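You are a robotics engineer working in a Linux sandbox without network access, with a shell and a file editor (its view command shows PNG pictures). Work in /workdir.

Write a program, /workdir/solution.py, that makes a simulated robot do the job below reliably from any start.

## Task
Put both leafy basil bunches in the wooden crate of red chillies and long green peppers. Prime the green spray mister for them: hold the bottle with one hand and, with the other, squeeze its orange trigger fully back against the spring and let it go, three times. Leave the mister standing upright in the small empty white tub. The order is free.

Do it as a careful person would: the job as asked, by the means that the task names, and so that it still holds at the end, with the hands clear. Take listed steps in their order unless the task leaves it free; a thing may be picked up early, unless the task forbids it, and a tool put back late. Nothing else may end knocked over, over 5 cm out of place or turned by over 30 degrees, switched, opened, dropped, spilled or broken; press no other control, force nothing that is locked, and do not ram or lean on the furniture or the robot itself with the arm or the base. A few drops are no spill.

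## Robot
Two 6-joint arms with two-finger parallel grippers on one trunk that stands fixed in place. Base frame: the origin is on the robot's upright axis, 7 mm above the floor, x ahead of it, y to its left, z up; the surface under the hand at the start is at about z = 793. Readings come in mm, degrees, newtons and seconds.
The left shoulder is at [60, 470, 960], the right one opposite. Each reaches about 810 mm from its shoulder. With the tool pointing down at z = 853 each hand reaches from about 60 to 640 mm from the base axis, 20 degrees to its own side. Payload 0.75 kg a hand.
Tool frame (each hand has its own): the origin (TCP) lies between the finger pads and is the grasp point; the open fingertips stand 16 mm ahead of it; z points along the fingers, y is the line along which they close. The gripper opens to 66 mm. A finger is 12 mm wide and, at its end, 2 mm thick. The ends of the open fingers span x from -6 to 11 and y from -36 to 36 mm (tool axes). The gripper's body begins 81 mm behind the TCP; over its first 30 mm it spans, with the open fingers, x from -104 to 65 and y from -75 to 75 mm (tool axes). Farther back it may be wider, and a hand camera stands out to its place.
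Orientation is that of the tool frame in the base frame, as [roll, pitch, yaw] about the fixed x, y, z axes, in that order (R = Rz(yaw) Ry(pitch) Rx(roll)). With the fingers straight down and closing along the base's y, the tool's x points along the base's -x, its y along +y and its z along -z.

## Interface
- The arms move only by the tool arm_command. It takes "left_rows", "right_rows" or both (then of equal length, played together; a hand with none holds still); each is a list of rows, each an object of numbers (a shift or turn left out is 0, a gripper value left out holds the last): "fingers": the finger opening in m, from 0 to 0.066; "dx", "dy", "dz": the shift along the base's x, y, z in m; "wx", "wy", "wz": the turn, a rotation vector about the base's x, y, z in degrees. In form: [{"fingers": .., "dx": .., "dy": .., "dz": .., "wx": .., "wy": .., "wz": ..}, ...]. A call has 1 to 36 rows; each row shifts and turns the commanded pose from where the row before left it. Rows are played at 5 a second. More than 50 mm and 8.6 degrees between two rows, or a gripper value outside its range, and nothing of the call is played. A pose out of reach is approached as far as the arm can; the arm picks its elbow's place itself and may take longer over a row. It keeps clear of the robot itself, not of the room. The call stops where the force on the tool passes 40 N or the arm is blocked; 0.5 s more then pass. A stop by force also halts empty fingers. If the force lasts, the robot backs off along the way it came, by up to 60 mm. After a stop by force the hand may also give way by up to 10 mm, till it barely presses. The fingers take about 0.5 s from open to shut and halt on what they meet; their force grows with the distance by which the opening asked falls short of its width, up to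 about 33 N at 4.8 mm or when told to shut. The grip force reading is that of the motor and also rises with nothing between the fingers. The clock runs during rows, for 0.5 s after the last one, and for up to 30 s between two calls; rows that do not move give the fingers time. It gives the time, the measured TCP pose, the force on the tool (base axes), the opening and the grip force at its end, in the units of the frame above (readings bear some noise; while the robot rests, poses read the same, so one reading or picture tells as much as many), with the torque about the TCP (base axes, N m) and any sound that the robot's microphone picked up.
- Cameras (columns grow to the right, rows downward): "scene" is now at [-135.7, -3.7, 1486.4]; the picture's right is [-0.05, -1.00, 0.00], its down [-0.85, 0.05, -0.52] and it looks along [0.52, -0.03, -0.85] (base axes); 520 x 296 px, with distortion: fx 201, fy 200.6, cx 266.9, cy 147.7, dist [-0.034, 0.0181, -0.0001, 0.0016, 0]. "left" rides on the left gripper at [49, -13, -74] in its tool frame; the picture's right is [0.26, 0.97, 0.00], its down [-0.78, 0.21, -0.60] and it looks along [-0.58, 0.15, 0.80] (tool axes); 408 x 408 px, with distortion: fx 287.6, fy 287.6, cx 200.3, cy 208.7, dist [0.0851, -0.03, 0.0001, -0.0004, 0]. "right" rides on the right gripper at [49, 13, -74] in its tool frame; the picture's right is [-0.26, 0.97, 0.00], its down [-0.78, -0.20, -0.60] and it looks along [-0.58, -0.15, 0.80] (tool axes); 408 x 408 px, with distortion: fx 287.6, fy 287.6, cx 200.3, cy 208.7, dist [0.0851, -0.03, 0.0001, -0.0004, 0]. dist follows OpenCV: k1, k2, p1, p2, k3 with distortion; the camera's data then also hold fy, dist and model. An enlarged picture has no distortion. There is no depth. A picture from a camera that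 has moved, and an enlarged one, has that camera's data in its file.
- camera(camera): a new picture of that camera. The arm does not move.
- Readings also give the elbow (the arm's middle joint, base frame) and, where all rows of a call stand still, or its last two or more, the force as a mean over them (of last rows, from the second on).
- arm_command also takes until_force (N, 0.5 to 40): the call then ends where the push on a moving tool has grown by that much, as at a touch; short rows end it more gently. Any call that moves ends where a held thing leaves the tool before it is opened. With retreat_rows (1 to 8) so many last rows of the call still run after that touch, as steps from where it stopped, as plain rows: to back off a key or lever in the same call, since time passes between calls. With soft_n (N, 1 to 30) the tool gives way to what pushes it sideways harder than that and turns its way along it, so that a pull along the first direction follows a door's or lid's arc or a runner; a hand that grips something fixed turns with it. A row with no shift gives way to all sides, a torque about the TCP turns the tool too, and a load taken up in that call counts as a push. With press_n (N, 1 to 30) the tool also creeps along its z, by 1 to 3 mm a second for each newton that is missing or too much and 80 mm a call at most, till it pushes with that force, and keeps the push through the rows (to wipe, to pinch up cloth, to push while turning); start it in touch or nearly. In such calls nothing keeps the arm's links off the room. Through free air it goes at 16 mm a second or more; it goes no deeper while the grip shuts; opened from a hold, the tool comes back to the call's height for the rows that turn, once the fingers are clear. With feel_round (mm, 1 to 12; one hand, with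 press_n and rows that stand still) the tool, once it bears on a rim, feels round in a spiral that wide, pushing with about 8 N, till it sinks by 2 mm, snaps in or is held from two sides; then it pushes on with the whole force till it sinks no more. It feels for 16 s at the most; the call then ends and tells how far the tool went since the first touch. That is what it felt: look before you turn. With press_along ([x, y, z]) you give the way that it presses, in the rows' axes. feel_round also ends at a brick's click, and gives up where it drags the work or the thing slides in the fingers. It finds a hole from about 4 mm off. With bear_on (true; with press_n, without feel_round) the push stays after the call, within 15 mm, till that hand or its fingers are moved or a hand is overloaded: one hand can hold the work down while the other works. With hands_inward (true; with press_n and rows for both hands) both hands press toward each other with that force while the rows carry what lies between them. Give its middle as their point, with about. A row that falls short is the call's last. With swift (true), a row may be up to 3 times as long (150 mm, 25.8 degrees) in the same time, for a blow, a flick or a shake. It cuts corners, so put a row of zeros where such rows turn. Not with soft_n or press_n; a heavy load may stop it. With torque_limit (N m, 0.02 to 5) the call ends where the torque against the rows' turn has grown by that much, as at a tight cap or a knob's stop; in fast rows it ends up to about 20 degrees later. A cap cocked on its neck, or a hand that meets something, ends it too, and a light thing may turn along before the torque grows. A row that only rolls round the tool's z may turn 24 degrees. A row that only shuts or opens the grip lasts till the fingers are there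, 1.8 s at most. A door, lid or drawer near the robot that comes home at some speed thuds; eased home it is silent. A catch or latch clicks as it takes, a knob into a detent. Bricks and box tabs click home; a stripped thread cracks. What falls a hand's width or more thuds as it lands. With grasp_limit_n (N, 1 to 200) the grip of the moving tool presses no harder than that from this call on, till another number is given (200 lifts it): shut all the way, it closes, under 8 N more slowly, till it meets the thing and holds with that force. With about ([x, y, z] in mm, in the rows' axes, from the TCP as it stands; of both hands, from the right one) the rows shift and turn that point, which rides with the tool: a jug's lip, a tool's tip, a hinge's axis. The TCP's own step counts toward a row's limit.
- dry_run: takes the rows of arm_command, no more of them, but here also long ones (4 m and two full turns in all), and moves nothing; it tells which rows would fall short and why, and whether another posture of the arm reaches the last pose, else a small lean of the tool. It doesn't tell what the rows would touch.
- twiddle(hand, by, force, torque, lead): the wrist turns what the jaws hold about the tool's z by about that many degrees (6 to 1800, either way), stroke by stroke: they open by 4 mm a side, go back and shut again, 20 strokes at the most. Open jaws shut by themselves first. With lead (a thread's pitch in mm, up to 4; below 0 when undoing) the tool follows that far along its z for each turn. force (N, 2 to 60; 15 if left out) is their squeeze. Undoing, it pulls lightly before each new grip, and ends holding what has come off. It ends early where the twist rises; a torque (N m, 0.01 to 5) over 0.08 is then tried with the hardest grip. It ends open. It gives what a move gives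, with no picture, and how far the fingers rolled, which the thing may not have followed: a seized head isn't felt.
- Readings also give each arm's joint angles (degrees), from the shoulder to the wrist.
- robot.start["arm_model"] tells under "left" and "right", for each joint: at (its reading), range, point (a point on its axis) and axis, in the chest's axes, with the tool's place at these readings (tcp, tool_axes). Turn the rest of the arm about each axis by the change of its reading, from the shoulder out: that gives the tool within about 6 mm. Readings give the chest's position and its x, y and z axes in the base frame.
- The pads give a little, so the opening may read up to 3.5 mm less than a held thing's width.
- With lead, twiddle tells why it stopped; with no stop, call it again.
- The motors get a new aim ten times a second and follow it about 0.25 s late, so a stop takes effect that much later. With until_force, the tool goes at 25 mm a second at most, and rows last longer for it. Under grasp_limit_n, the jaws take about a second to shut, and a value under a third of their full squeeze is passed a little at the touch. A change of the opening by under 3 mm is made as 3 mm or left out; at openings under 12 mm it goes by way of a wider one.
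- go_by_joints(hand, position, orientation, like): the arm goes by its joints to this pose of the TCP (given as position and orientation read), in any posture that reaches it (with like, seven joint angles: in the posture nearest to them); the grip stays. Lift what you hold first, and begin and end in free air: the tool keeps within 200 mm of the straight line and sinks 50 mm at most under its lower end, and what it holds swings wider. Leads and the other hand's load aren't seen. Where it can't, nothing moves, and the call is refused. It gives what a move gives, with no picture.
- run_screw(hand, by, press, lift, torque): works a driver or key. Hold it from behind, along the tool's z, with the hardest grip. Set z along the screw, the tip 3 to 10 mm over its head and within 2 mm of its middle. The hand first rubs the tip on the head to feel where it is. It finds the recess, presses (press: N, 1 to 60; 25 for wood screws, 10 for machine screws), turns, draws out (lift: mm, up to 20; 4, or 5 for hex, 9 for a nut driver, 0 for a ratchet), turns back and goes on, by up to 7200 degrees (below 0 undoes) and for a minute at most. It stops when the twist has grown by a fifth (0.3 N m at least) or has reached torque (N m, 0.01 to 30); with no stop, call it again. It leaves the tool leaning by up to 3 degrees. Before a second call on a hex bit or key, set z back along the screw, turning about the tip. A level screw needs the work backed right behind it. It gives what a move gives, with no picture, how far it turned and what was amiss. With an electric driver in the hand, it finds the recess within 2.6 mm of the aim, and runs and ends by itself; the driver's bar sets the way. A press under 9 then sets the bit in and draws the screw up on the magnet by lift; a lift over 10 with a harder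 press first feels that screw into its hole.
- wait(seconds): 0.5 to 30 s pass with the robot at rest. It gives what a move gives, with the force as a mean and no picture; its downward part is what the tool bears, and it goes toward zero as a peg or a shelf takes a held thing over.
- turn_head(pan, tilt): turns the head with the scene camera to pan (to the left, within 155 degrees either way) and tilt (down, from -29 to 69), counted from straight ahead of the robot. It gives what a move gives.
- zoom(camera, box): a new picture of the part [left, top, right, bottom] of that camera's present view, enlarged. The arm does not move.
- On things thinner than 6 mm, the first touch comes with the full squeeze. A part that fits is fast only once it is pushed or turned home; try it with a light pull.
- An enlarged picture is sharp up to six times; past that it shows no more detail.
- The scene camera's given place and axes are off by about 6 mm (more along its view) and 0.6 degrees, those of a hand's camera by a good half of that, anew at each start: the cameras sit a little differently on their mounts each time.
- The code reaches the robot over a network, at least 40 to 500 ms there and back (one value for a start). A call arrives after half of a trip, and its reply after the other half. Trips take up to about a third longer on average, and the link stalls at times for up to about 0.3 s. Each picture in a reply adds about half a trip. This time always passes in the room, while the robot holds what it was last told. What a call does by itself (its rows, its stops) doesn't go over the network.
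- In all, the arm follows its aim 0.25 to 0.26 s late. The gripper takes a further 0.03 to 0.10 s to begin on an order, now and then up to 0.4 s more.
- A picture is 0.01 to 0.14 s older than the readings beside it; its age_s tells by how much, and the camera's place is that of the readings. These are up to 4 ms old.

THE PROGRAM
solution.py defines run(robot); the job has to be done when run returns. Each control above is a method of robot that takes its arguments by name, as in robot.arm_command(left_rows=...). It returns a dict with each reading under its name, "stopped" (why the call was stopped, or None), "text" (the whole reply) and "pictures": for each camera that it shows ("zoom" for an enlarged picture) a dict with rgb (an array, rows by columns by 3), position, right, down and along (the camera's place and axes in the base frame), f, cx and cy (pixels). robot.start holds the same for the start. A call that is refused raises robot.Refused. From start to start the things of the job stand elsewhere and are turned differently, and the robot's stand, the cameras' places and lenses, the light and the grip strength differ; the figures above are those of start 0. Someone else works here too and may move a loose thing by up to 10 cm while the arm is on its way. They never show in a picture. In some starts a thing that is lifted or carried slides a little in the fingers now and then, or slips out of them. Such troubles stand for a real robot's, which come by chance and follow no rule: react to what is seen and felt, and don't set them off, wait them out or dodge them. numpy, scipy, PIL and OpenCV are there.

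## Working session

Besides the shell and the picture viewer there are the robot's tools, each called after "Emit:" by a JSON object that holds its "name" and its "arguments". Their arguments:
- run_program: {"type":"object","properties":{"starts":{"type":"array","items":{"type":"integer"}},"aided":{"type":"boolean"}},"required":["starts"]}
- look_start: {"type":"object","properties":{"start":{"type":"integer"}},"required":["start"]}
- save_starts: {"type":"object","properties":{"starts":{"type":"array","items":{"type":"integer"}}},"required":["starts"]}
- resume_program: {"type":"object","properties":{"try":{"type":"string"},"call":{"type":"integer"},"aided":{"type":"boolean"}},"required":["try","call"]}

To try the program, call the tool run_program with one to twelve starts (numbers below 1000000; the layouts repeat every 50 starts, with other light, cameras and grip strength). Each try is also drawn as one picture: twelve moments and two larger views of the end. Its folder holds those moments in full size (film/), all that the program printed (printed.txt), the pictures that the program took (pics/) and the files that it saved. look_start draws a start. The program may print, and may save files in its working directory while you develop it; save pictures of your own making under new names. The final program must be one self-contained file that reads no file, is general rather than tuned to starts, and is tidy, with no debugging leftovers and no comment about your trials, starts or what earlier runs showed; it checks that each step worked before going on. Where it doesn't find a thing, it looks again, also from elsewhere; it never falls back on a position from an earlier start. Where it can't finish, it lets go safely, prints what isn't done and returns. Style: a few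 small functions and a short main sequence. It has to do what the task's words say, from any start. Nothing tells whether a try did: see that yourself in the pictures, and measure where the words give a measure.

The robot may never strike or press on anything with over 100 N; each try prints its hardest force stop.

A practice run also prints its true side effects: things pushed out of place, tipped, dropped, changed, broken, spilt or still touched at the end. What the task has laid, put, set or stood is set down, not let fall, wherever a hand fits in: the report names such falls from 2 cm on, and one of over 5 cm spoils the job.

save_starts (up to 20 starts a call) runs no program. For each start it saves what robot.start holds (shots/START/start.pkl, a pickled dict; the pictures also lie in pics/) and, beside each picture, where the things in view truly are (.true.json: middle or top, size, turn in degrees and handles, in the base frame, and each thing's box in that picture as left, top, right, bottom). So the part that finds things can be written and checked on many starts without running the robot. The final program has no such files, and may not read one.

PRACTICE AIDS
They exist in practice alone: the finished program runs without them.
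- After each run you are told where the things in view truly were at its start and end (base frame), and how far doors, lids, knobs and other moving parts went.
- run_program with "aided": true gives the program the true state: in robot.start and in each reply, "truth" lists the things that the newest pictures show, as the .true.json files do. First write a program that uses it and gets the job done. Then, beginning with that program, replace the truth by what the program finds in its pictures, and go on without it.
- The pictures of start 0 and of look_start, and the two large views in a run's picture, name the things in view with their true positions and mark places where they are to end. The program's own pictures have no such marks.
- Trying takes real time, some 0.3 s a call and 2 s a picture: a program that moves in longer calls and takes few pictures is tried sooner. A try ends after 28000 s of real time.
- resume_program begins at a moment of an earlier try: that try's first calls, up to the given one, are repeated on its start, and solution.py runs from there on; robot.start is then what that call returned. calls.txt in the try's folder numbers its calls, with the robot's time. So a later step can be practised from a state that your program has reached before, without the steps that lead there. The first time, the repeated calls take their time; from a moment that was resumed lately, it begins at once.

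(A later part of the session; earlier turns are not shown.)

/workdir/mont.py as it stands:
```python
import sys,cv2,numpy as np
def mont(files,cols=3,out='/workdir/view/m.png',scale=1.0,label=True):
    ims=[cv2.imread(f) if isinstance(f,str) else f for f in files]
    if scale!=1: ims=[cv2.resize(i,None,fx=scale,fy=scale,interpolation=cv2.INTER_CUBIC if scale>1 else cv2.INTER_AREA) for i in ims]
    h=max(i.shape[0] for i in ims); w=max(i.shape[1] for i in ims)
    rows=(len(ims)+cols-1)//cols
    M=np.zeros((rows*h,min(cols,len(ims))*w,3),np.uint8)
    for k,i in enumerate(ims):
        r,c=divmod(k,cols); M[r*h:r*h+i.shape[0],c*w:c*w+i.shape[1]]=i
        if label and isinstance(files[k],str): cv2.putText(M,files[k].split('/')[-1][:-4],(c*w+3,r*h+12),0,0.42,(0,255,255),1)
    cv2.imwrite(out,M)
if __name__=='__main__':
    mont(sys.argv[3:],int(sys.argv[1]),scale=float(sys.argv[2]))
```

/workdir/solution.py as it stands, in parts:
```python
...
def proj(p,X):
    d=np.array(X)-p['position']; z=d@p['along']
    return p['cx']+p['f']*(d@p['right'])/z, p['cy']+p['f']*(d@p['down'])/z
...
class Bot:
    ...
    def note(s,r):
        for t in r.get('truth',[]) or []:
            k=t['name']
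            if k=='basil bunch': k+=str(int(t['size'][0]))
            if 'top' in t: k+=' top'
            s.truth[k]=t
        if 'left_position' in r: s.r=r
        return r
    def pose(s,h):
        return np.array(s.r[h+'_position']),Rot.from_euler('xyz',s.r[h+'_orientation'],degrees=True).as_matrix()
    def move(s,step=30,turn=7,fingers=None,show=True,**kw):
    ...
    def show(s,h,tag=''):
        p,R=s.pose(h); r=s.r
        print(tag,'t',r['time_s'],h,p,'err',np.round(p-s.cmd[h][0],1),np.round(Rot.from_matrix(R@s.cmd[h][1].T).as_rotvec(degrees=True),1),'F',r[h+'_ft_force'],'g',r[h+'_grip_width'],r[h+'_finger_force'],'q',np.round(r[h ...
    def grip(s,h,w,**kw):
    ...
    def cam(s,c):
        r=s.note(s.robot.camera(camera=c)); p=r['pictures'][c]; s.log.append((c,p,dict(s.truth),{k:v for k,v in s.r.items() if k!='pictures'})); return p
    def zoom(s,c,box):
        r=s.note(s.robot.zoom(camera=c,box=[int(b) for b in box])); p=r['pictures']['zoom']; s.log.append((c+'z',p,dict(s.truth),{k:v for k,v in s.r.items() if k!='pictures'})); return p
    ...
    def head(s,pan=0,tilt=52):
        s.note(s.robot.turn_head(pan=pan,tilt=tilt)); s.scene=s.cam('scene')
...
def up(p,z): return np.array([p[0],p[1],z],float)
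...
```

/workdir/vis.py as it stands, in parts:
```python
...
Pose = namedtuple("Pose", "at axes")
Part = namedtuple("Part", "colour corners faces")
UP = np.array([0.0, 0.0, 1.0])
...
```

```bash
cd /workdir && cat > core.py <<'E'
"""Puts the basil in the chilli crate, primes the mister and stands it in the white tub.

Lengths are in mm, angles in degrees. The head camera surveys the table before each step. Each hand then
finds its work with its own camera, by fitting the outline of a solid model to the picture.
"""
from collections import namedtuple
from itertools import product

import cv2
import numpy as np
from scipy.spatial import ConvexHull
from scipy.spatial.transform import Rotation

UP = np.array([0.0, 0.0, 1.0])
ROUGH_LEVEL = 800
TRAVEL_HEIGHT = 1140
OPEN = 66
BUNCHES, STROKES = 2, 3
GREEN, ORANGE, WHITE, PALE, RED, WOOD, DARK = range(7)


class Trouble(Exception):
    """A step did not go as planned."""


def require(condition, complaint):
    if not condition:
        raise Trouble(complaint)


# ---------------------------------------------------------------- geometry

class Pose(namedtuple("Pose", "at axes")):
    def place(self, points):
        return np.asarray(points) @ self.axes.T + self.at

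    def __matmul__(self, other):
        return Pose(self.place(other.at), self.axes @ other.axes)

    def inverse(self):
        return Pose(-self.at @ self.axes, self.axes.T)

    def shifted(self, x=0, y=0, z=0):
        """Moved along its own axes."""
        return Pose(self.place((x, y, z)), self.axes)

    def raised(self, height):
        return Pose(self.at + height * UP, self.axes)

    def distance(self, other):
        return np.linalg.norm(self.at - other.at)

    @property
    def yaw(self):
        return np.degrees(np.arctan2(self.axes[1, 0], self.axes[0, 0]))

    @property
    def tilt(self):
        return np.degrees(np.arccos(np.clip(self.axes[2, 2], -1, 1)))


def turn(axes, *degrees):
    return Rotation.from_euler(axes, np.squeeze(degrees), degrees=True).as_matrix()


def wrap(angle, period=360):
    return (angle + period / 2) % period - period / 2


def standing(x, y, z, yaw):
    return Pose(np.array([x, y, z], float), turn("z", yaw))


def pointing(heading, lean, roll=0):
    """Tool axes that lean from straight down toward a heading; at roll 180 the camera is on top."""
    return turn("ZYZ", heading, 180 - lean, roll)


# ---------------------------------------------------------------- solid models, made of convex parts

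Part = namedtuple("Part", "colour corners faces")
Model = namedtuple("Model", "name least_score parts")


def part(colour, *rings):
    hull = ConvexHull(np.vstack(rings))
    return Part(colour, hull.points[hull.vertices], np.unique(hull.equations.round(3), axis=0))


def oval(z, a, b, power=2.0):
    angles = (np.arange(24) + 0.5) * np.pi / 12
    circle = np.c_[np.cos(angles), np.sin(angles)]
    return np.c_[np.sign(circle) * abs(circle) ** (2 / power) * (a, b), np.full(24, z)]


def rounded(z, a, b, radius):
    ring = oval(z, radius, radius)
    return ring + np.sign(ring) * (a - radius, b - radius, 0)


def slab(*profile):
    return [(x, side * y, z) for x, y, z in profile for side in (-1, 1)]


MISTER = Model("mister", 0.3, [
    part(GREEN, oval(0, 38, 24, 2.4), oval(6, 40, 26, 2.4), oval(78, 40, 26, 2.4), oval(100, 34, 23, 2.3),
         oval(138, 14, 14)),
    part(GREEN, oval(133, 13.3, 13.3), oval(162, 13.3, 13.3)),
    part(ORANGE, oval(162, 16.3, 16.3), oval(180, 16.3, 16.3)),
    part(ORANGE, oval(178, 10, 10), oval(193, 10, 10)),
    part(WHITE, slab((-19, 12, 190.5), (-33.5, 11.5, 208), (-23.5, 12.5, 218), (-23.5, 10.5, 221),
                     (42.5, 10.5, 224), (44.5, 12, 220), (42.5, 12, 202))),
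    part(WHITE, slab((-38, 12, 181.5), (-33, 12, 181.5), (-18, 12, 191.5), (-33.5, 11.5, 208))),
    part(ORANGE, slab((44, 8, 206), (59, 8, 206), (59, 8, 220), (44, 8, 220))),
    part(ORANGE, slab((35, 7, 198), (41, 7, 198), (46.5, 7, 174), (44, 7, 155), (40, 7, 155)))])
TUB = Model("tub", 0.18, [part(WHITE, rounded(51, 67, 52, 13), rounded(55, 67, 52, 13)),
                          part(PALE, rounded(0, 54, 39, 12), rounded(52, 63, 48, 14))])
CRATE = Model("crate", 0.18, [part(WOOD, list(product((-113, 113), (-177, 177), (0, 80))))])
CRATE_LOAD = part(GREEN, list(product((-113, 113), (-140, 177), (40, 120))))
BUNCH = Model("basil", 0, [part(GREEN, oval(0, 55, 30), oval(70, 55, 30))])
FINGERS = Model("fingers", 0, [part(DARK, list(product((-3.75, 7), (34 * side, 38.5 * side), [16])),
                                    list(product((-26, 20.5), (40 * side, 62.5 * side), [-45])))
                               for side in (-1, 1)])

# Balls (x, y, z, radius) that fill the open hand and the mister.
HAND_BALLS = np.array([(x, side * y, z, radius) for side in (-1, 1) for x, y, z, radius in [
    (0, 36, 11, 5), (0, 43, -15, 10), (-3, 49, -45, 17), (0, 56, -92, 22), (0, 0, -110, 40), (50, 10, -90, 24),
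    (-80, 12, -105, 27), (0, 0, -155, 45), (0, 0, -200, 40)]])
MISTER_BALLS = np.array([(x, y, 5, 8) for x, y, _ in oval(0, 34, 20)]
                        + [(0, 0, 50, 38), (0, 0, 110, 30), (-15, 0, 200, 24), (38, 0, 200, 24)])


def clearance(centres, radii, things):
    """The least gap between these balls and any of the (model, pose) pairs."""
    gaps = [(pose.inverse().place(centres) @ piece.faces[:, :3].T + piece.faces[:, 3]).max(1) - radii
            for model, pose in things for piece in model.parts]
    return np.min(gaps)


# ---------------------------------------------------------------- seeing

def ramp(value, low, high):
    return np.clip((value - low) / (high - low), 0, 1)


def colours(rgb):
    """How much each pixel looks like each of the named colours, from 0 to 1."""
    rgb = cv2.GaussianBlur(rgb.astype(np.float32), (0, 0), 0.7)
    hue = cv2.cvtColor(rgb, cv2.COLOR_RGB2HSV)[..., 0]
    red, green, blue = rgb.transpose(2, 0, 1)
    most, least = rgb.max(2), rgb.min(2)
    vivid = (most - least) / (most + 12)
    light = least / max(np.percentile(least, 99.5), 120)
    return np.stack([ramp((green - np.maximum(red, blue)) / (most + 12), 0.03, 0.25),
                     ramp(abs(wrap(hue - 33)), 22, 14) * ramp(vivid, 0.2, 0.6) * ramp(red, 30, 70),
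                     ramp(light, 0.25, 1.0) * ramp(vivid, 0.4, 0.2),
                     ramp(light, 0.15, 0.75),
                     ramp(abs(wrap(hue + 5)), 22, 14) * ramp(vivid, 0.3, 0.5),
                     ramp(abs(wrap(hue - 32)), 25, 17) * ramp(vivid, 0.1, 0.28),
                     ramp(np.log(most + 8), np.log(150), np.log(25))]).astype(np.float32)


class View:
    """An undistorted picture with its camera."""

    def __init__(self, picture):
        self.eye = np.array(picture["position"], float)
        self.axes = np.array([picture[name] for name in ("right", "down", "along")], float)
        self.lens = np.array([[picture["f"], 0, picture["cx"]],
                              [0, picture.get("fy", picture["f"]), picture["cy"]], [0, 0, 1]])
        self.rgb = np.ascontiguousarray(picture["rgb"])
        self.size = self.rgb.shape[1::-1]
        if "dist" in picture:
            maps = cv2.initUndistortRectifyMap(self.lens, np.array(picture["dist"], float), None, self.lens,
                                               self.size, cv2.CV_32FC1)
            self.rgb = cv2.remap(self.rgb, *maps, cv2.INTER_LINEAR, borderMode=cv2.BORDER_REPLICATE)
        self.colours = colours(self.rgb)
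        self.blurred = {}

    def pixels(self, points):
        seen = (np.asarray(points) - self.eye) @ (self.lens @ self.axes).T
        return seen[..., :2] / np.maximum(seen[..., 2:], 5)

    def shows(self, pixels):
        return np.all((pixels > 2) & (pixels < np.array(self.size) - 3), axis=-1)

    def scale(self, point):
        return self.lens[0, 0] / max((point - self.eye) @ self.axes[2], 30)

    def sample(self, colour, pixels, blur):
        blur = 2 ** (round(2 * np.log2(max(blur, 0.7))) / 2)
        if (colour, blur) not in self.blurred:
            self.blurred[colour, blur] = cv2.GaussianBlur(self.colours[colour], (0, 0), blur)
        return cv2.remap(self.blurred[colour, blur], pixels.astype(np.float32), None, cv2.INTER_LINEAR,
                         borderMode=cv2.BORDER_REPLICATE)


def crossing(piece, eye, points, margin=0):
    """Where the sight lines to the points enter and leave a part, as fractions of their length."""
    slope = (points - eye) @ piece.faces[:, :3].T + 1e-9
    meets = (margin - piece.faces[:, :3] @ eye - piece.faces[:, 3]) / slope
    return np.where(slope < 0, meets, 0).max(1), np.where(slope > 0, meets, np.inf).min(1)


def outline(model, pose, view, spacing=4):
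    """For each part: its colour, the visible points of its outline and the way out in the picture there."""
    eye = pose.inverse().place(view.eye)
    edges = []
    for piece in model.parts:
        corners = pose.place(piece.corners)
        flat = view.pixels(corners)
        ring = cv2.convexHull(flat.astype(np.float32), returnPoints=False).ravel()
        ring = np.append(ring, ring[0])
        sides = np.diff(flat[ring], axis=0)
        way = np.append(0, np.cumsum(np.hypot(*sides.T)))
        marks = np.arange(0, way[-1], max(spacing * view.scale(corners.mean(0)), way[-1] / 400))
        points = np.transpose([np.interp(marks, way, values) for values in piece.corners[ring].T])
        sides = sides[np.searchsorted(way, marks, "right") - 1]
        outward = sides[:, ::-1] * (1, -1) / np.hypot(*sides.T)[:, None]
        shown = np.ones(len(points), bool)
        for other in model.parts:
            if other is not piece:
                enter, leave = crossing(other, eye, points)
                shown &= (enter > leave) | ((enter > 0.995) & (other.colour != piece.colour))
        if shown.any():
            edges.append((piece.colour, points[shown], outward[shown]))
    return edges


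def contrast(edges, view, places, axes, blur):
    """The mean colour step across the outline, for many poses at once."""
    total, count = 0, 0
    for colour, points, outward in edges:
        world = points @ np.swapaxes(axes, -1, -2) + places[:, None]
        flat = view.pixels(world)
        wide = max(blur * view.scale(world[0].mean(0)), 0.8)
        inner, outer = (view.sample(colour, flat + side * wide * outward, wide) for side in (-1.5, 1.5))
        shown = view.shows(flat)
        total += ((inner - outer) * shown).sum(1)
        count += shown.mean(0).sum()
    return total / max(count, 30)


def fit(model, view, guess, shift, swing, blurs=(6, 4, 3, 2, 1.4, 1, 0.7)):
    """The best pose and its score, about as far from the guess as shift and swing allow on each axis."""
    random = np.random.default_rng(0)
    middle = np.mean([piece.corners.mean(0) for piece in model.parts], axis=0)
    spread = np.append(shift, np.radians(swing))

    def posed(steps):
        axes = Rotation.from_rotvec((steps * spread)[..., 3:]).as_matrix() @ guess.axes
        return Pose(guess.at + (steps * spread)[..., :3] + (guess.axes - axes) @ middle, axes)

    best, scatter = np.zeros(6), np.eye(6)
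    for blur in blurs:
        edges = outline(model, posed(best), view)
        for _ in range(4):
            steps = random.multivariate_normal(best, scatter, 300)
            merit = contrast(edges, view, *posed(steps), blur) - 0.003 * (steps ** 2).sum(1)
            elite = steps[np.argsort(-merit)[:30]]
            scatter = 0.25 * scatter + 0.75 * (elite - best).T @ (elite - best) / 30
            best = elite.mean(0)
    return posed(best), float(contrast(edges, view, *posed(best[None]), 1.4)[0])


def best_fit(model, view, guesses, shift, swing):
    pose, score = max((fit(model, view, guess, shift, swing) for guess in guesses), key=lambda found: found[1])
    return pose if score > model.least_score else None


def search(model, view, stances):
    """Scans the part of the table within reach for the model in any of these stances."""
    near = np.array(list(product(range(-36, 40, 8), range(-36, 40, 8), [0])))
    seeds = []
    for x, y, stance in product(range(240, 641, 80), range(-520, 441, 80), stances):
        pose = Pose(stance.at + (x, y, 0), stance.axes)
        if view.shows(view.pixels(pose.place(model.parts[0].corners))).mean() > 0.7:
            merit = contrast(outline(model, pose, view, 8), view, pose.at + near, pose.axes[None], 4)
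            seeds.append((merit.max(), Pose(pose.at + near[merit.argmax()], pose.axes)))
    seeds.sort(key=lambda seed: -seed[0])
    return best_fit(model, view, [pose for _, pose in seeds[:5]], (10, 10, 1), (0.5, 0.5, 12)) if seeds else None


def level_map(view, colour, frame, xs, ys, cell=3):
    """A grid of points in the frame's plane, and which of them show the colour."""
    x, y = np.meshgrid(np.arange(*xs, cell), np.arange(*ys, cell))
    points = frame.place(np.dstack([x, y, 0 * x]))
    pixels = view.pixels(points)
    return points, (view.sample(colour, pixels, 0.7) > 0.3) & view.shows(pixels)


def clumps(points, mask):
    """The middles and headings of the patches of a level map that are the size of a bunch."""
    found = []
    mask = cv2.morphologyEx(mask.astype(np.float32), cv2.MORPH_CLOSE, np.ones((3, 3)))
    while (density := cv2.GaussianBlur(mask, (0, 0), 5)).max() > 0.55:
        middle, axes, size = points.reshape(-1, 3)[density.argmax()], np.eye(2), (42, 42)
        for _ in range(8):
            window = np.linalg.norm((points - middle)[..., :2] @ axes / size, axis=-1) < 1
            patch = points[window & (mask > 0)]
            middle, axes, size = patch.mean(0), np.linalg.eigh(np.cov(patch[:, :2].T))[1], (42, 78)
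        mask[window] = 0
        found.append(standing(*middle, np.degrees(np.arctan2(axes[1, 1], axes[0, 1]))))
    return found


class Head:
    def __init__(self, robot):
        self.robot, self.pan, self.whole = robot, None, None

    def look(self, points, pan=0):
        """An enlarged picture of the region that holds the points."""
        if pan != self.pan:
            self.robot.turn_head(pan=pan, tilt=50)
            self.pan, self.whole = pan, View(self.robot.camera(camera="scene")["pictures"]["scene"])
        pixels = np.clip(self.whole.pixels(points), 0, self.whole.size)
        box = [int(value) for value in (*pixels.min(0), *pixels.max(0))]
        return View(self.robot.zoom(camera="scene", box=box)["pictures"]["zoom"])

    def look_at(self, pose):
        return self.look(pose.at + list(product((-90, 90), (-120, 120), (0, 300))))


# ---------------------------------------------------------------- moving

class Arm:
    DRAG = np.array([0.12, 1.05, 0.35, 0.15, 0.2, 0.15])  # how far friction makes each joint trail its command
    LEAST_BEND = 30

    def __init__(self, robot, side):
        self.robot, self.side = robot, side
        model = robot.start["arm_model"][side]
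        joints = np.array([*model["point"][1::2], model["tcp"]])
        self.shoulder = joints[0] + robot.start["chest position"]
        self.links = np.linalg.norm(np.diff(joints, axis=0), axis=1)
        self.rest = Pose(np.array([280, 1.1 * self.shoulder[1], TRAVEL_HEIGHT + 20]), pointing(0, 0))
        self.darkness = []
        self.read(robot.start)
        self.reset()

    def read(self, reply):
        self.pose = Pose(np.array(reply[self.side + "_position"]), turn("xyz", *reply[self.side + "_orientation"]))
        self.width = reply[self.side + "_grip_width"]

    def reset(self):
        self.command, self.goal, self.heading = self.pose, self.pose, np.zeros(6)

    def send(self, rows, **options):
        reply = self.robot.arm_command(**{self.side + "_rows": rows}, **options)
        self.read(reply)
        if reply["stopped"]:
            self.reset()
            raise Trouble(f"the {self.side} arm stopped: {reply['stopped']}")
        return reply

    def angles(self, pose):
        """The joint angles for a pose, with the elbow up."""
        upper, fore, hand = self.links
        x, y, z = wrist = pose.place((0, 0, -hand)) - self.shoulder
        bend = np.arccos(np.clip((wrist @ wrist - upper ** 2 - fore ** 2) / (2 * upper * fore), -1, 1))
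        lift = np.arctan2(np.hypot(x, y), z) - np.arctan2(fore * np.sin(bend), upper + fore * np.cos(bend))
        swing, lift, bend = np.degrees([np.arctan2(y, x), lift, bend])
        twist = Rotation.from_matrix(turn("ZY", swing, lift + bend).T @ pose.axes)
        return np.append((swing, lift, bend), twist.as_euler("ZYZ", degrees=True))

    def frames(self, angles):
        """The poses of the elbow, the wrist and the tool at these joint angles."""
        upper, fore, hand = self.links
        elbow = Pose(self.shoulder, turn("ZY", *angles[:2])).shifted(z=upper)
        wrist = Pose(elbow.at, elbow.axes @ turn("y", angles[2])).shifted(z=fore)
        return elbow, wrist, Pose(wrist.at, wrist.axes @ turn("ZYZ", *angles[3:])).shifted(z=hand)

    def reaches(self, pose):
        _, _, bend, roll, pitch, spin = self.angles(pose)
        return self.LEAST_BEND <= bend < 145 and 15 < pitch < 121 and max(abs(roll), abs(spin)) < 160

    def leaned(self, pose):
        """The pose, with the wrist leaned toward the shoulder as far as it takes to reach it."""
        swing = self.angles(pose)[0]
        for lean in range(0, 80, 2):
            leaning = Pose(pose.at, turn("ZYZ", swing, -lean, -swing) @ pose.axes)
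            angles = self.angles(leaning)
            if angles[2] >= self.LEAST_BEND and angles[4] < 121:
                break
        return leaning

    def clearance(self, pose, things):
        elbow, wrist, _ = self.frames(self.angles(pose))
        centres = np.vstack([pose.place(HAND_BALLS[:, :3]), np.linspace(elbow.at, wrist.at, 8)])
        return clearance(centres, np.append(HAND_BALLS[:, 3], [35] * 8), things)

    def path(self, waypoints, pace):
        """Poses along straight lines, with the hand turning the way that its joints allow."""
        for start, end in zip(waypoints, waypoints[1:]):
            first, last = self.angles(start), self.angles(end)
            count = int(max(start.distance(end), 4 * abs(last - first).max()) / pace) + 1
            for share in np.arange(1, count + 1) / count:
                yield Pose(start.at + share * (end.at - start.at), self.frames(first + share * (last - first))[2].axes)

    def rows_to(self, pose):
        shift = (pose.at - self.command.at) / 1000
        spin = Rotation.from_matrix(pose.axes @ self.command.axes.T).as_rotvec(degrees=True)
        count = int(max(np.linalg.norm(shift) / 0.045, np.linalg.norm(spin) / 8)) + 1
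        self.command = pose
        return [dict(zip(("dx", "dy", "dz", "wx", "wy", "wz"), (np.append(shift, spin) / count).tolist()))] * count

    def follow(self, *waypoints, pace=25, start=None):
        """Moves through the waypoints, with each joint's command leading by as much as friction holds it back."""
        start = start or self.pose
        angles = self.angles(start)
        bias = self.angles(self.command) - angles - self.heading * self.DRAG
        rows = []
        for pose in self.path([start, *waypoints], pace):
            before, angles = angles, self.angles(pose)
            self.heading = np.clip(self.heading + (angles - before) / 0.05, -1, 1)
            taut, moved = (self.frames(joints + bias + self.heading * self.DRAG)[2] for joints in (before, angles))
            if taut.distance(self.command) > 8:
                rows += self.rows_to(taut)
            rows += self.rows_to(moved)
        self.goal = waypoints[-1]
        for first in range(0, len(rows), 36):
            self.send(rows[first:first + 36])

    def go(self, goal, pace=20, within=2):
        for _ in range(4):
            if self.pose.distance(goal) > within:
                self.follow(goal, pace=pace)
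        require(self.pose.distance(goal) < within + 8, f"the {self.side} arm did not get to its place")

    def creep(self, goal):
        """Moves near things: in short stretches, each of which is checked."""
        for pose in self.path([self.pose, goal], 20):
            self.follow(pose, pace=8)
            require(self.pose.distance(pose) < 16, f"the {self.side} arm was held up")
        self.go(goal, within=1.5)

    def travel(self, goal):
        """Goes up, across above everything on the table, and down."""
        self.follow(*(self.leaned(end.raised(max(TRAVEL_HEIGHT - end.at[2], 0))) for end in (self.pose, goal)), pace=32)
        self.go(goal, within=8)

    def set_down(self, height):
        """Lowers the load from about this height, until it rests on something."""
        self.go(self.pose.raised(min(12 - height, 0)), pace=8, within=3)
        for _ in range(14):
            self.follow(self.goal.raised(-3), start=self.goal)
            if self.pose.at[2] - self.goal.at[2] > 6:
                return

    def shut(self, force):
        return self.send([{"fingers": 0}, {}, {}], grasp_limit_n=force)

    def open(self):
        self.send([{"fingers": OPEN / 1000}] * 4)

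    def look(self):
        """A picture from the hand, with the camera's place corrected by where it sees the open fingers."""
        picture = self.robot.camera(camera=self.side)["pictures"][self.side]
        view, blend = View(picture), View(picture)
        if self.width > OPEN - 1.5:
            self.darkness.append(view.colours[DARK])
        blend.colours[DARK] = np.percentile(self.darkness, 30, axis=0)
        fingers, _ = fit(FINGERS, blend, self.pose, (4, 4, 4), (0.3, 0.3, 0.3), (3, 2, 1.4, 1, 0.7, 0.5))
        view.eye += self.pose.at - fingers.at
        return view


# ---------------------------------------------------------------- what is on the table

class Table:
    def __init__(self, robot):
        self.head, self.left, self.right = Head(robot), Arm(robot, "left"), Arm(robot, "right")
        self.level = None
        self.crate = self.tub = self.mister = None
        self.loose = []
        self.packed = self.strokes = 0

    def views(self):
        """The whole table first, then other looks for whatever that did not show."""
        for ys, pan in ((-500, 560), 0), ((-600, 50), -20), ((-100, 600), 20):
            yield self.head.look(list(product((260, 640), ys, (ROUGH_LEVEL, ROUGH_LEVEL + 60))), pan)
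        for arm in (self.right, self.left):
            arm.travel(Pose(arm.rest.at * (1, 0.7, 1), pointing(-np.sign(arm.shoulder[1]) * 65, 0)))
            view = arm.look()
            arm.travel(arm.rest)
            yield view

    def survey(self):
        def stances(*yaws):
            return [standing(0, 0, self.level or ROUGH_LEVEL, yaw) for yaw in range(*yaws)]

        self.crate = self.tub = self.mister = None
        self.loose = []
        for view in self.views():
            self.crate = self.crate or search(CRATE, view, stances(-15, 16, 5))
            self.tub = self.tub or search(TUB, view, stances(0, 180, 20))
            self.mister = self.mister or search(MISTER, view, stances(0, 360, 30))
            if self.crate and self.mister:
                self.loose = max(self.loose, self.basil(view), key=len)
                if self.tub and len(self.loose) + self.packed >= BUNCHES:
                    return
        require(self.crate and self.tub and self.mister, "the crate, the tub or the mister is not to be seen")

    def basil(self, view):
        """The bunches outside the crate: green that belongs to neither the peppers nor the bottle."""
        points, green = level_map(view, GREEN, self.crate.raised(33), (-220, 130), (-800, 400))
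        for piece, pose in (CRATE_LOAD, self.crate), (MISTER.parts[0], self.mister), (MISTER.parts[1], self.mister):
            local = pose.inverse()
            enter, leave = crossing(piece, local.place(view.eye), local.place(points[green]), margin=8)
            green[green] = enter > leave
        return [bunch.raised(-33) for bunch in clumps(points, green)]

    def things(self, but=None):
        known = [(CRATE, self.crate), (TUB, self.tub), (MISTER, self.mister)] + [(BUNCH, pose) for pose in self.loose]
        return [(model, pose) for model, pose in known if pose is not but]

    def mister_in_tub(self):
        return self.mister.distance(self.tub) < 25


def sight_mister(arm, guess, shift, swing):
    """Where this hand's camera sees the mister, in terms of this arm's readings."""
    guesses = [guess] + [guess.shifted(*step) for step in shift * np.vstack([np.eye(3), -np.eye(3)])]
    pose = best_fit(MISTER, arm.look(), guesses, [shift] * 3, swing)
    require(pose, "the mister is not where it was")
    return pose


def measure_level(table):
    """Takes the height of the table from a close look at the mister."""
    arm = table.right
    over = table.mister.raised(330).at
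    arm.travel(arm.leaned(Pose(over, pointing(arm.angles(table.mister)[0], 0)).shifted(x=70)))
    table.level = sight_mister(arm, table.mister, 12, (2, 2, 6)).at[2]


# ---------------------------------------------------------------- basil

def basil_grips(table, bunch):
    """Ways to take a bunch from above, each with a cost: leaning, lying askew and being cramped count."""
    for arm, flip, askew in product((table.left, table.right), (0, 180), (0, 15, -15, 30, -30)):
        for lean, heading in [(0, 0), *product((8, 15), range(0, 360, 45))]:
            grip = Pose(bunch.raised(27).at, pointing(heading, lean, heading - bunch.yaw - flip - askew))
            if arm.reaches(grip):
                room = min(arm.clearance(pose, table.things(but=bunch)) for pose in [grip, *lookouts(arm, grip)])
                handover = 0 if crate_place(table, arm, grip) else 30
                yield lean + abs(askew) + handover + 3 * max(22 - room, 0), room, arm, bunch, grip


def lookouts(arm, grip):
    return [arm.leaned(grip.shifted(x=ahead).raised(height)) for ahead, height in ((45, 135), (25, 75))]


def crate_place(table, arm, grip):
    """Where this hand lays the next bunch on the chillies, or None if that is beyond it."""
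    spot = table.crate.place((45 - 90 * table.packed, -80, 80))
    places = [arm.leaned(Pose(spot, pointing(table.crate.yaw + side, 0))) for side in (-90, 90)]
    places = [place for place in places if arm.reaches(place) and place.tilt > 160]
    return min(places, key=lambda place: abs(arm.angles(place)[5] - arm.angles(grip)[5]), default=None)


def free_spots(table, but):
    """Places on the front of the table between the arms, those with room and near the middle first."""
    def cost(spot):
        room = clearance([spot.raised(40).at], 0, table.things(but))
        return abs(spot.at[1] + 40) + 10 * max(100 - room, 0)

    return sorted((table.crate.shifted(-70, y) for y in range(-260, -700, -15)), key=cost)


def take_bunch(table, arm, bunch, grip):
    hold = bunch.inverse() @ grip
    arm.travel(lookouts(arm, grip)[0])
    for stage in 0, 1:
        arm.go(lookouts(arm, bunch @ hold)[stage], within=8)
        seen = min(table.basil(arm.look()), key=bunch.distance, default=None)
        require(seen and seen.distance(bunch) < (45, 20)[stage], "the basil is not where it was")
        bunch = standing(*seen.at, bunch.yaw + wrap(seen.yaw - bunch.yaw, 180))
    arm.go(arm.leaned((bunch @ hold).shifted(z=-65)))
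    arm.creep(bunch @ hold)
    arm.shut(8)
    require(arm.width > 15, "the hand missed the basil")


def move_basil(table):
    """Takes the handiest bunch to the crate, or to where the other hand can take it on."""
    grips = [grip for bunch in table.loose for grip in basil_grips(table, bunch)]
    require(grips, "the basil is out of reach")
    _, room, arm, bunch, grip = min(grips, key=lambda option: option[0])
    require(room > 0, "there is no room for the hand at the basil")
    in_crate = crate_place(table, arm, grip)
    place = in_crate or arm.leaned(Pose(free_spots(table, bunch)[0].raised(28).at, pointing(0, 0)))
    take_bunch(table, arm, bunch, grip)
    height = table.level + 125
    arm.go(arm.leaned(arm.pose.raised(height - arm.pose.at[2])), pace=12, within=6)
    arm.go(arm.leaned(place.raised(height - place.at[2])), pace=18, within=6)
    arm.follow(place, pace=8)
    require(arm.width > 5, "the basil slipped out")
    arm.open()
    table.packed += bool(in_crate)


# ---------------------------------------------------------------- mister

HEAD_GRIPS = [Pose(199 * UP, pointing(side, lean, roll)).shifted(z=-8)
              for lean, roll, side in product((0, 15, 30, 45, 60), (180, 0), (0, 180))]
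BOTTLE_GRIP = Pose(np.array([-6.0, 0, 114]), pointing(0, 72, 180))


def trigger_grip(askew):
    """The hand from the side, between the collar's back and the trigger; askew, they pass more freely."""
    front = 47 * np.cos(np.radians(askew)) + 7 * np.sin(np.radians(askew))
    return Pose(standing(0, 0, 167, -askew).place(((front - 16) / 2, 0, 0)),
                pointing(-90 - askew, 70, 180)).shifted(z=-5)


def approach(arm, mister, grip, stand_offs):
    """Brings the open hand to a grip on the mister, looking again from each (back, up) on the way."""
    def stand_off(back, height):
        return arm.leaned((mister @ grip).shifted(z=-back).raised(height))

    arm.travel(stand_off(*stand_offs[0]))
    mister = sight_mister(arm, mister, 14, (3, 3, 6))
    for back, height in stand_offs[1:]:
        arm.go(stand_off(back, height), pace=12, within=3)
        mister = sight_mister(arm, mister, 4, (1.5, 1.5, 2))
    arm.creep(mister @ grip)
    return mister


def routes(table, goal):
    """Clear ways for the upright mister to the goal, the lowest first."""
    start = table.mister
    spin = wrap(goal.yaw - start.yaw)
    for height, turning in product((20, 78, 105), (spin, spin - 360 * np.sign(spin))):
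        for via in (start.at + goal.at) / 2, (goal.at[0], start.at[1], goal.at[2]):
            line = np.vstack([np.linspace(start.at, via, 8, endpoint=False), np.linspace(via, goal.at, 9)])
            route = [standing(*at, yaw).raised(height) for at, yaw in zip(line, start.yaw + np.linspace(0, turning, 17))]
            room = [clearance(pose.place(MISTER_BALLS[:, :3]), MISTER_BALLS[:, 3], table.things(but=start)) for pose in route]
            if min(room) > min(15, room[0] - 3):
                yield height, route


def plan_carry(table, goals):
    plans = [(height + extra + 180 - grip.tilt + 0.1 * abs(wrap(route[1].yaw - route[0].yaw)) * 16, grip, route)
             for extra, goal in goals for height, route in routes(table, goal) for grip in HEAD_GRIPS]
    for _, grip, route in sorted(plans, key=lambda plan: plan[0]):
        ends = [pose.raised(table.level - pose.at[2]) for pose in (route[0], route[-1])]
        if all(table.right.reaches(pose @ grip) for pose in ends + route[::-1]):
            return grip, route
    raise Trouble("the mister cannot be carried there")


def carry_mister(table, goals):
    """Takes the mister by its head and holds it over the cheapest of the (cost, pose) goals."""
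    arm = table.right
    grip, route = plan_carry(table, goals)
    mister = approach(arm, table.mister, grip, [(110, 20), (55, 0)])
    arm.shut(200)
    require(18 < arm.width < 36, "the hand missed the mister's head")
    arm.go((route[0]._replace(at=np.append(mister.at[:2], route[0].at[2])) @ grip), pace=8, within=3)
    sight_mister(arm, arm.pose @ grip.inverse(), 4, (2, 2, 2))
    arm.follow(*(pose @ grip for pose in route[1:]), pace=18)
    arm.go(route[-1] @ grip, within=3)
    return sight_mister(arm, arm.pose @ grip.inverse(), 4, (2, 2, 2))


def let_go(arm):
    arm.open()
    arm.creep(arm.leaned(arm.pose.shifted(z=-60)))


def priming_places(table):
    """Places beside the crate where both hands get at the mister, with the nozzle to the left."""
    spots = [table.crate.shifted(x, y) for x in (-75, -90) for y in range(-290, -600, -15)]
    return [(abs(spot.at[1] + 80) / 3, standing(*spot.at, 90)) for spot in spots if -200 < spot.at[1] < -55]


def bring_mister(table):
    held = carry_mister(table, priming_places(table))
    table.right.set_down(held.at[2] - table.level)
    let_go(table.right)


def prime(table):
    left, right = table.left, table.right
    approach(right, table.mister, BOTTLE_GRIP, [(130, 90), (70, 0)])
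    right.shut(20)
    require(32 < right.width < 58, "the hand missed the bottle")
    mister = approach(left, table.mister, trigger_grip(40), [(120, 50), (75, 0), (40, 0)])
    left.creep(mister @ trigger_grip(15))
    for _ in range(STROKES - table.strokes):
        clicked = "click" in left.shut(200)["text"]
        left.open()
        require(clicked, "the trigger did not go fully back")
        table.strokes += 1
    left.creep(mister @ trigger_grip(40))
    let_go(left)
    left.travel(left.rest)
    let_go(right)


def stand_in_tub(table):
    arm = table.right
    goals = [(1.5 * abs(askew), standing(*table.tub.at, table.tub.yaw + flip + askew))
             for flip in (0, 180) for askew in (0, 12, -12, 24, -24)]
    held = carry_mister(table, goals)
    view = table.head.look_at(table.tub)
    tub = best_fit(TUB, view, [table.tub], (6, 6, 1), (0.5, 0.5, 4))
    seen = best_fit(MISTER, view, [held], (12, 12, 1), (4, 4, 6))
    require(tub and seen, "the tub is not where it was")
    arm.go(Pose(arm.pose.at + (tub.at - seen.at) * (1, 1, 0), arm.pose.axes))
    table.head.look_at(table.tub)
    arm.set_down(held.at[2] - table.level - 3)
    let_go(arm)


# ---------------------------------------------------------------- the job

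def next_step(table):
    if table.level is None:
        return measure_level
    if table.loose:
        return move_basil
    if table.strokes < STROKES:
        ready = any(table.mister.distance(place) < 30 and abs(wrap(table.mister.yaw - place.yaw)) < 15
                    for _, place in priming_places(table))
        return prime if ready else bring_mister
    return None if table.mister_in_tub() else stand_in_tub


def run(robot):
    table = Table(robot)
    for _ in range(14):
        try:
            for arm in table.left, table.right:
                if arm.width < OPEN - 3:
                    let_go(arm)
                if arm.pose.distance(arm.rest) > 20:
                    arm.look()
                    arm.travel(arm.rest)
            table.survey()
            step = next_step(table)
            if step is None:
                return
            step(table)
        except Trouble as trouble:
            print(trouble)
E
cat > dev.py <<'E'


# ================= development hooks
import pickle as _pk, time as _tm, traceback as _tb
np.set_printoptions(precision=0, suppress=True, linewidth=200)
_L = dict(views=[], fits=[], moves=[], basil=[]); _T = {}; _S = dict(n=0, t=0); _out = open('trace.txt', 'w')
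def _p(*a): print('[%d %.0fs]' % (_S['n'], _S['t']), *a, file=_out, flush=True)
def _note(r):
    for t in r.get('truth') or []:
        k = t['name']
        if k == 'basil bunch': k += str(int(t['size'][0]))
        if 'top' in t: k += ' top'
        if any(w in k for w in ('basil', 'mister', 'tub', 'chilli crate')): _T[k] = t
    _S['t'] = r.get('time_s', _S['t'])
class _R:
    def __init__(s, r): s.r = r; s.start = r.start; s.Refused = r.Refused; _note(r.start)
    def __getattr__(s, n):
        def f(**k):
            r = getattr(s.r, n)(**k); _S['n'] += 1; _note(r)
            for c, p in (r.get('pictures') or {}).items():
                p['id'] = len(_L['views']); _L['views'].append((_S['n'], k.get('camera'), p, dict(_T)))
            h = [l for l in r['text'].split('\n') if 'heard' in l]
            if h or r.get('stopped'): _p('   !!', h, r.get('stopped'))
            return r
        return f
_vi = View.__init__
def _v(s, p): _vi(s, p); s.id = p.get('id')
View.__init__ = _v
def _true(name):
    try:
        if name == 'mister':
            t = _T['water mister']; R = turn('z', t['yaw'] + 180)
            return Pose(np.array([*t['centre'][:2], t['foot_top_z'][0]]) - 10 * R[:, 0], R), t['tilt'], 360
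        if name == 'tub':
            t = _T['small serving tub top']; return standing(*t['top'][:2], t['top'][2] - 3, t['yaw']), 0, 180
        t = _T['chilli crate']; return standing(*t['centre'][:2], t['foot_top_z'][0], t['yaw'] + 93), 0, 180
    except KeyError: return None
_fit = fit; _last = []
def fit(model, view, guess, *a):
    r = _fit(model, view, guess, *a)
    if model.name == 'fingers': _S['cal'] = (np.round((r[0].at - guess.at) @ guess.axes, 1).tolist(), round(r[1], 2))
    else: _last.append(r)
    return r
_bf = best_fit
def best_fit(model, view, guesses, *a):
    _last.clear(); r = _bf(model, view, guesses, *a); pose, sc = max(_last, key=lambda f: f[1]); t = _true(model.name)
    if r is not None: pose = r
    cam = _L['views'][view.id][1]
    _p('   fit', model.name, cam, 'v%d' % view.id, '%.2f' % sc, pose.at, 'yaw %.0f tilt %.0f' % (pose.yaw, pose.tilt), 'moved', pose.at - guesses[0].at,
       *(('ERR', pose.at - t[0].at, '%.0f' % wrap(pose.yaw - t[0].yaw, t[2]), 'ttilt', t[1]) if t else ()), _S.get('cal') if cam != 'scene' else '')
    _L['fits'].append((view.id, model.name, tuple(pose), sc, view.eye, tuple(guesses[0]), a)); return r
_ba = Table.basil
def _basil(s, view, *a):
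    r = _ba(s, view, *a); o = []
    for b in r:
        o += ['|', b.at, '%.0f' % b.yaw]
        ts = [t for k, t in _T.items() if 'basil' in k]
        if ts:
            t = min(ts, key=lambda t: np.linalg.norm(t['centre'][:2] - b.at[:2]))
            o += ['ERR', ((b.at - t['centre']) @ turn('z', t['yaw']))[:2], '%.0f' % wrap(b.yaw - t['yaw'], 180)]
    _p('   basil v%d' % view.id, *o); _L['basil'].append((view.id, [tuple(b) for b in r], view.eye)); return r
Table.basil = _basil
_fo = Arm.follow
def _follow(s, *w, **k):
    p0 = s.pose; h0 = s.heading
    try: _fo(s, *w, **k)
    finally: _L['moves'].append((_S['n'], s.side, tuple(p0), tuple(w[-1]), tuple(s.pose), s.angles(p0), s.angles(w[-1]), s.angles(s.pose), h0, s.heading, 'start' in k, s.width))
Arm.follow = _follow
def _wrap(owner, name, after=None):
    get = (lambda: globals()[name]) if owner is None else (lambda: getattr(owner, name))
    f = get()
    def g(*a, **k):
        if not after: _p(name)
        r = f(*a, **k)
        if after: _p('  ', name, *after(r, *a))
        return r
    g.__name__ = name
    if owner is None: globals()[name] = g
    else: setattr(owner, name, g)
for _n in ('measure_level', 'move_basil', 'bring_mister', 'prime', 'stand_in_tub', 'stand_up', 'clear_mister'):
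    if _n in globals(): _wrap(None, _n)
_wrap(Arm, 'shut', lambda r, s, *a: (s.side, 'w', s.width, s.pose.at, 'lean %.0f' % (180 - s.pose.tilt), 'q', s.angles(s.pose)))
_wrap(Arm, 'open', lambda r, s, *a: (s.side, s.pose.at))
_wrap(Arm, 'set_down', lambda r, s, *a: (r, s.pose.at, 'goal', s.goal.at, 'w', s.width))
_run = run
def run(robot):
    t0 = _tm.process_time()
    def pr(*a): _p('PRINT', *a); _bp(*a)
    import builtins; _bp = builtins.print
    globals()['print'] = lambda *a, **k: _bp(*a, **k) if k else pr(*a)
    try: _run(_R(robot))
    except Exception: _p(_tb.format_exc()); _bp(_tb.format_exc()[-600:])
    finally:
        _p('END cpu %.0f' % (_tm.process_time() - t0)); _pk.dump(_L, open('log.pkl', 'wb'))
E
cat > mk.sh <<'E'
cat core.py dev.py > solution.py && python3 -c "import ast;ast.parse(open('solution.py').read())"
E
cat > show.py <<'E'
"""show.py RUN [view ids]: draw the fits of a run"""
import sys,pickle,glob
from core import *
from mont import mont
MOD=dict(mister=MISTER,tub=TUB,crate=CRATE)
def draw(view,model,pose,im):
    for c,p,n in outline(model,pose,view,2):
        for u in view.pixels(pose.place(p)):
            if abs(u).max()<5000: cv2.circle(im,tuple((u*16).round().astype(int)),12,[(255,0,255),(255,255,0),(0,0,255),(0,255,255),(0,255,0),(255,0,0),(0,0,255)][c],-1,cv2.LINE_AA,4)
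def load(run): return pickle.load(open(sorted(glob.glob(f'/workdir/runs/*{run}/log.pkl'))[-1],'rb'))
def pic(L,i):
    n,c,p,T=L['views'][i]; v=View(p); im=np.ascontiguousarray(v.rgb[...,::-1])
    for f in L['fits']:
        if f[0]==i: v.eye=f[4]; draw(v,MOD[f[1]],Pose(*f[2]),im)
    for j,bs,eye in L['basil']:
        if j==i:
            v.eye=eye
            for b in bs:
                b=Pose(*b).raised(33)
                for a in ((50,0,0),(0,33,0)):
                    u=v.pixels(b.place([a,-np.array(a)])).astype(int); cv2.line(im,tuple(u[0]),tuple(u[1]),(0,0,255),1)
    cv2.putText(im,f'v{i} #{n} {c}',(3,14),0,.5,(0,255,255),1); return im
if __name__=='__main__':
    L=load(sys.argv[1]); a=sys.argv[2:]
    ids=[i for i,v in enumerate(L['views']) if (v[1]=='scene')==(a[0]=='scene')] if a[0] in('hand','scene') else [int(x) for x in a]
    ims=[pic(L,i) for i in ids]; w=max(i.shape[1] for i in ims); cols=min(len(ims),3 if len(ims)<7 else 4 if len(ims)<13 else 6)
    mont(ims,cols,scale=min(1,1500/cols/w))
E
sh mk.sh; python3 -c "
import pickle
print(sorted(round(pickle.load(open(f'shots/{s}/start.pkl','rb'))['pictures']['scene']['f']) for s in range(40)))
print(sorted(round(pickle.load(open(f'shots/{s}/start.pkl','rb'))['pictures']['left']['f']) for s in range(40)))
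import solution"
```

```text
[182, 186, 187, 188, 190, 191, 193, 196, 200, 201, 201, 203, 203, 204, 204, 204, 206, 206, 206, 207, 211, 212, 212, 213, 214, 216, 218, 218, 223, 224, 235, 239, 242, 243, 243, 243, 253, 254, 257, 258]
[288, 288, 288, 288, 288, 288, 288, 288, 288, 288, 288, 288, 288, 288, 288, 288, 288, 288, 288, 288, 288, 288, 288, 288, 288, 288, 288, 288, 288, 288, 288, 288, 288, 288, 288, 288, 288, 288, 288, 288]
```

Emit:
{"name": "run_program", "arguments": {"starts": [11], "aided": true}}

```text
start 11: the program ran to its end; ended at 585 s after 300 calls; force stops 1, the hardest at 40 N; side effects: mister tipped; mister was dropped, not set down; picture: runs/010_start11/film.png
truly, at the start (base frame, mm): basil bunch middle [373.0, 84.0, 836.0], turned 6.0 degrees; chilli crate middle [400.0, 337.0, 840.0], turned -84.0 degrees; basil bunch middle [382.0, -5.0, 828.0], turned 6.0 degrees; water mister middle [425.0, -134.0, 912.0], turned -68.0 degrees; water mister trigger middle [414.0, -105.0, 980.0], turned to -0.0 degrees (shut 0.0, open 20.0); small serving tub top [528.0, -53.0, 802.0], turned -84.0 degrees; red chilli middle [365.0, 222.0, 812.0], turned 11.0 degrees; red chilli middle [414.0, 231.0, 828.0], turned -169.0 degrees; red chilli middle [313.0, 256.0, 810.0], turned 104.0 degrees; red chilli middle [328.0, 259.0, 812.0], turned 113.0 degrees; red chilli middle [387.0, 255.0, 811.0], turned -172.0 degrees; red chilli middle [397.0, 239.0, 814.0], turned -163.0 degrees; red chilli middle [409.0, 204.0, 810.0], turned -12.0 degrees; red chilli middle [411.0, 269.0, 828.0], turned -164.0 degrees; long green pepper middle [362.0, 352.0, 851.0], turned 90.0 degrees; yellow oxheart tomato middle [566.0, 224.0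, 938.0], turned -72.0 degrees
truly, at the end (base frame, mm): basil bunch middle [369.0, 268.0, 885.0], turned 98.0 degrees; chilli crate middle [400.0, 337.0, 840.0], turned -84.0 degrees; basil bunch middle [491.0, 244.0, 860.0], turned -64.0 degrees; water mister middle [560.0, 1.0, 881.0], turned -76.0 degrees; water mister trigger middle [604.0, 58.0, 901.0], turned to -0.0 degrees (shut 0.0, open 20.0); long green pepper middle [304.0, 414.0, 858.0], turned -93.0 degrees; long green pepper middle [316.0, 391.0, 866.0], turned -104.0 degrees; long green pepper middle [365.0, 390.0, 874.0], turned 100.0 degrees; long green pepper middle [340.0, 390.0, 858.0], turned -93.0 degrees; long green pepper middle [333.0, 399.0, 841.0], turned -99.0 degrees; long green pepper middle [388.0, 465.0, 835.0], turned 5.0 degrees; long green pepper middle [397.0, 364.0, 868.0], turned 103.0 degrees; long green pepper middle [385.0, 364.0, 853.0], turned 91.0 degrees; long green pepper middle [405.0, 372.0, 852.0], turned -89.0 degrees; long green pepper middle [357.0, 473.0, 812.0], turned -3.0 degrees; long green pepper middle [401.0, 431.0, 829.0], turned 35.0 degrees
truly, parts that move: water mister trigger turns from 0 (shut) to 20 (open) degrees: -0 at the start, -0 to 20 on the way, -0 at the end
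the right arm stopped: stopped in row 4 (right hand): the force on the tool passed its limit at 40 N (the readings are from after the stop); the commanded pose is now the measured one
the crate, the tub or the mister is not to be seen
the crate, the tub or the mister is not to be seen
the crate, the tub or the mister is not to be seen
the crate, the tub or the mister is not to be seen
the crate, the tub or the mister is not to be seen
the crate, the tub or the mister is not to be seen
the crate, the tub or the mister is not to be seen
the crate, the tub or the mister is not to be seen
```

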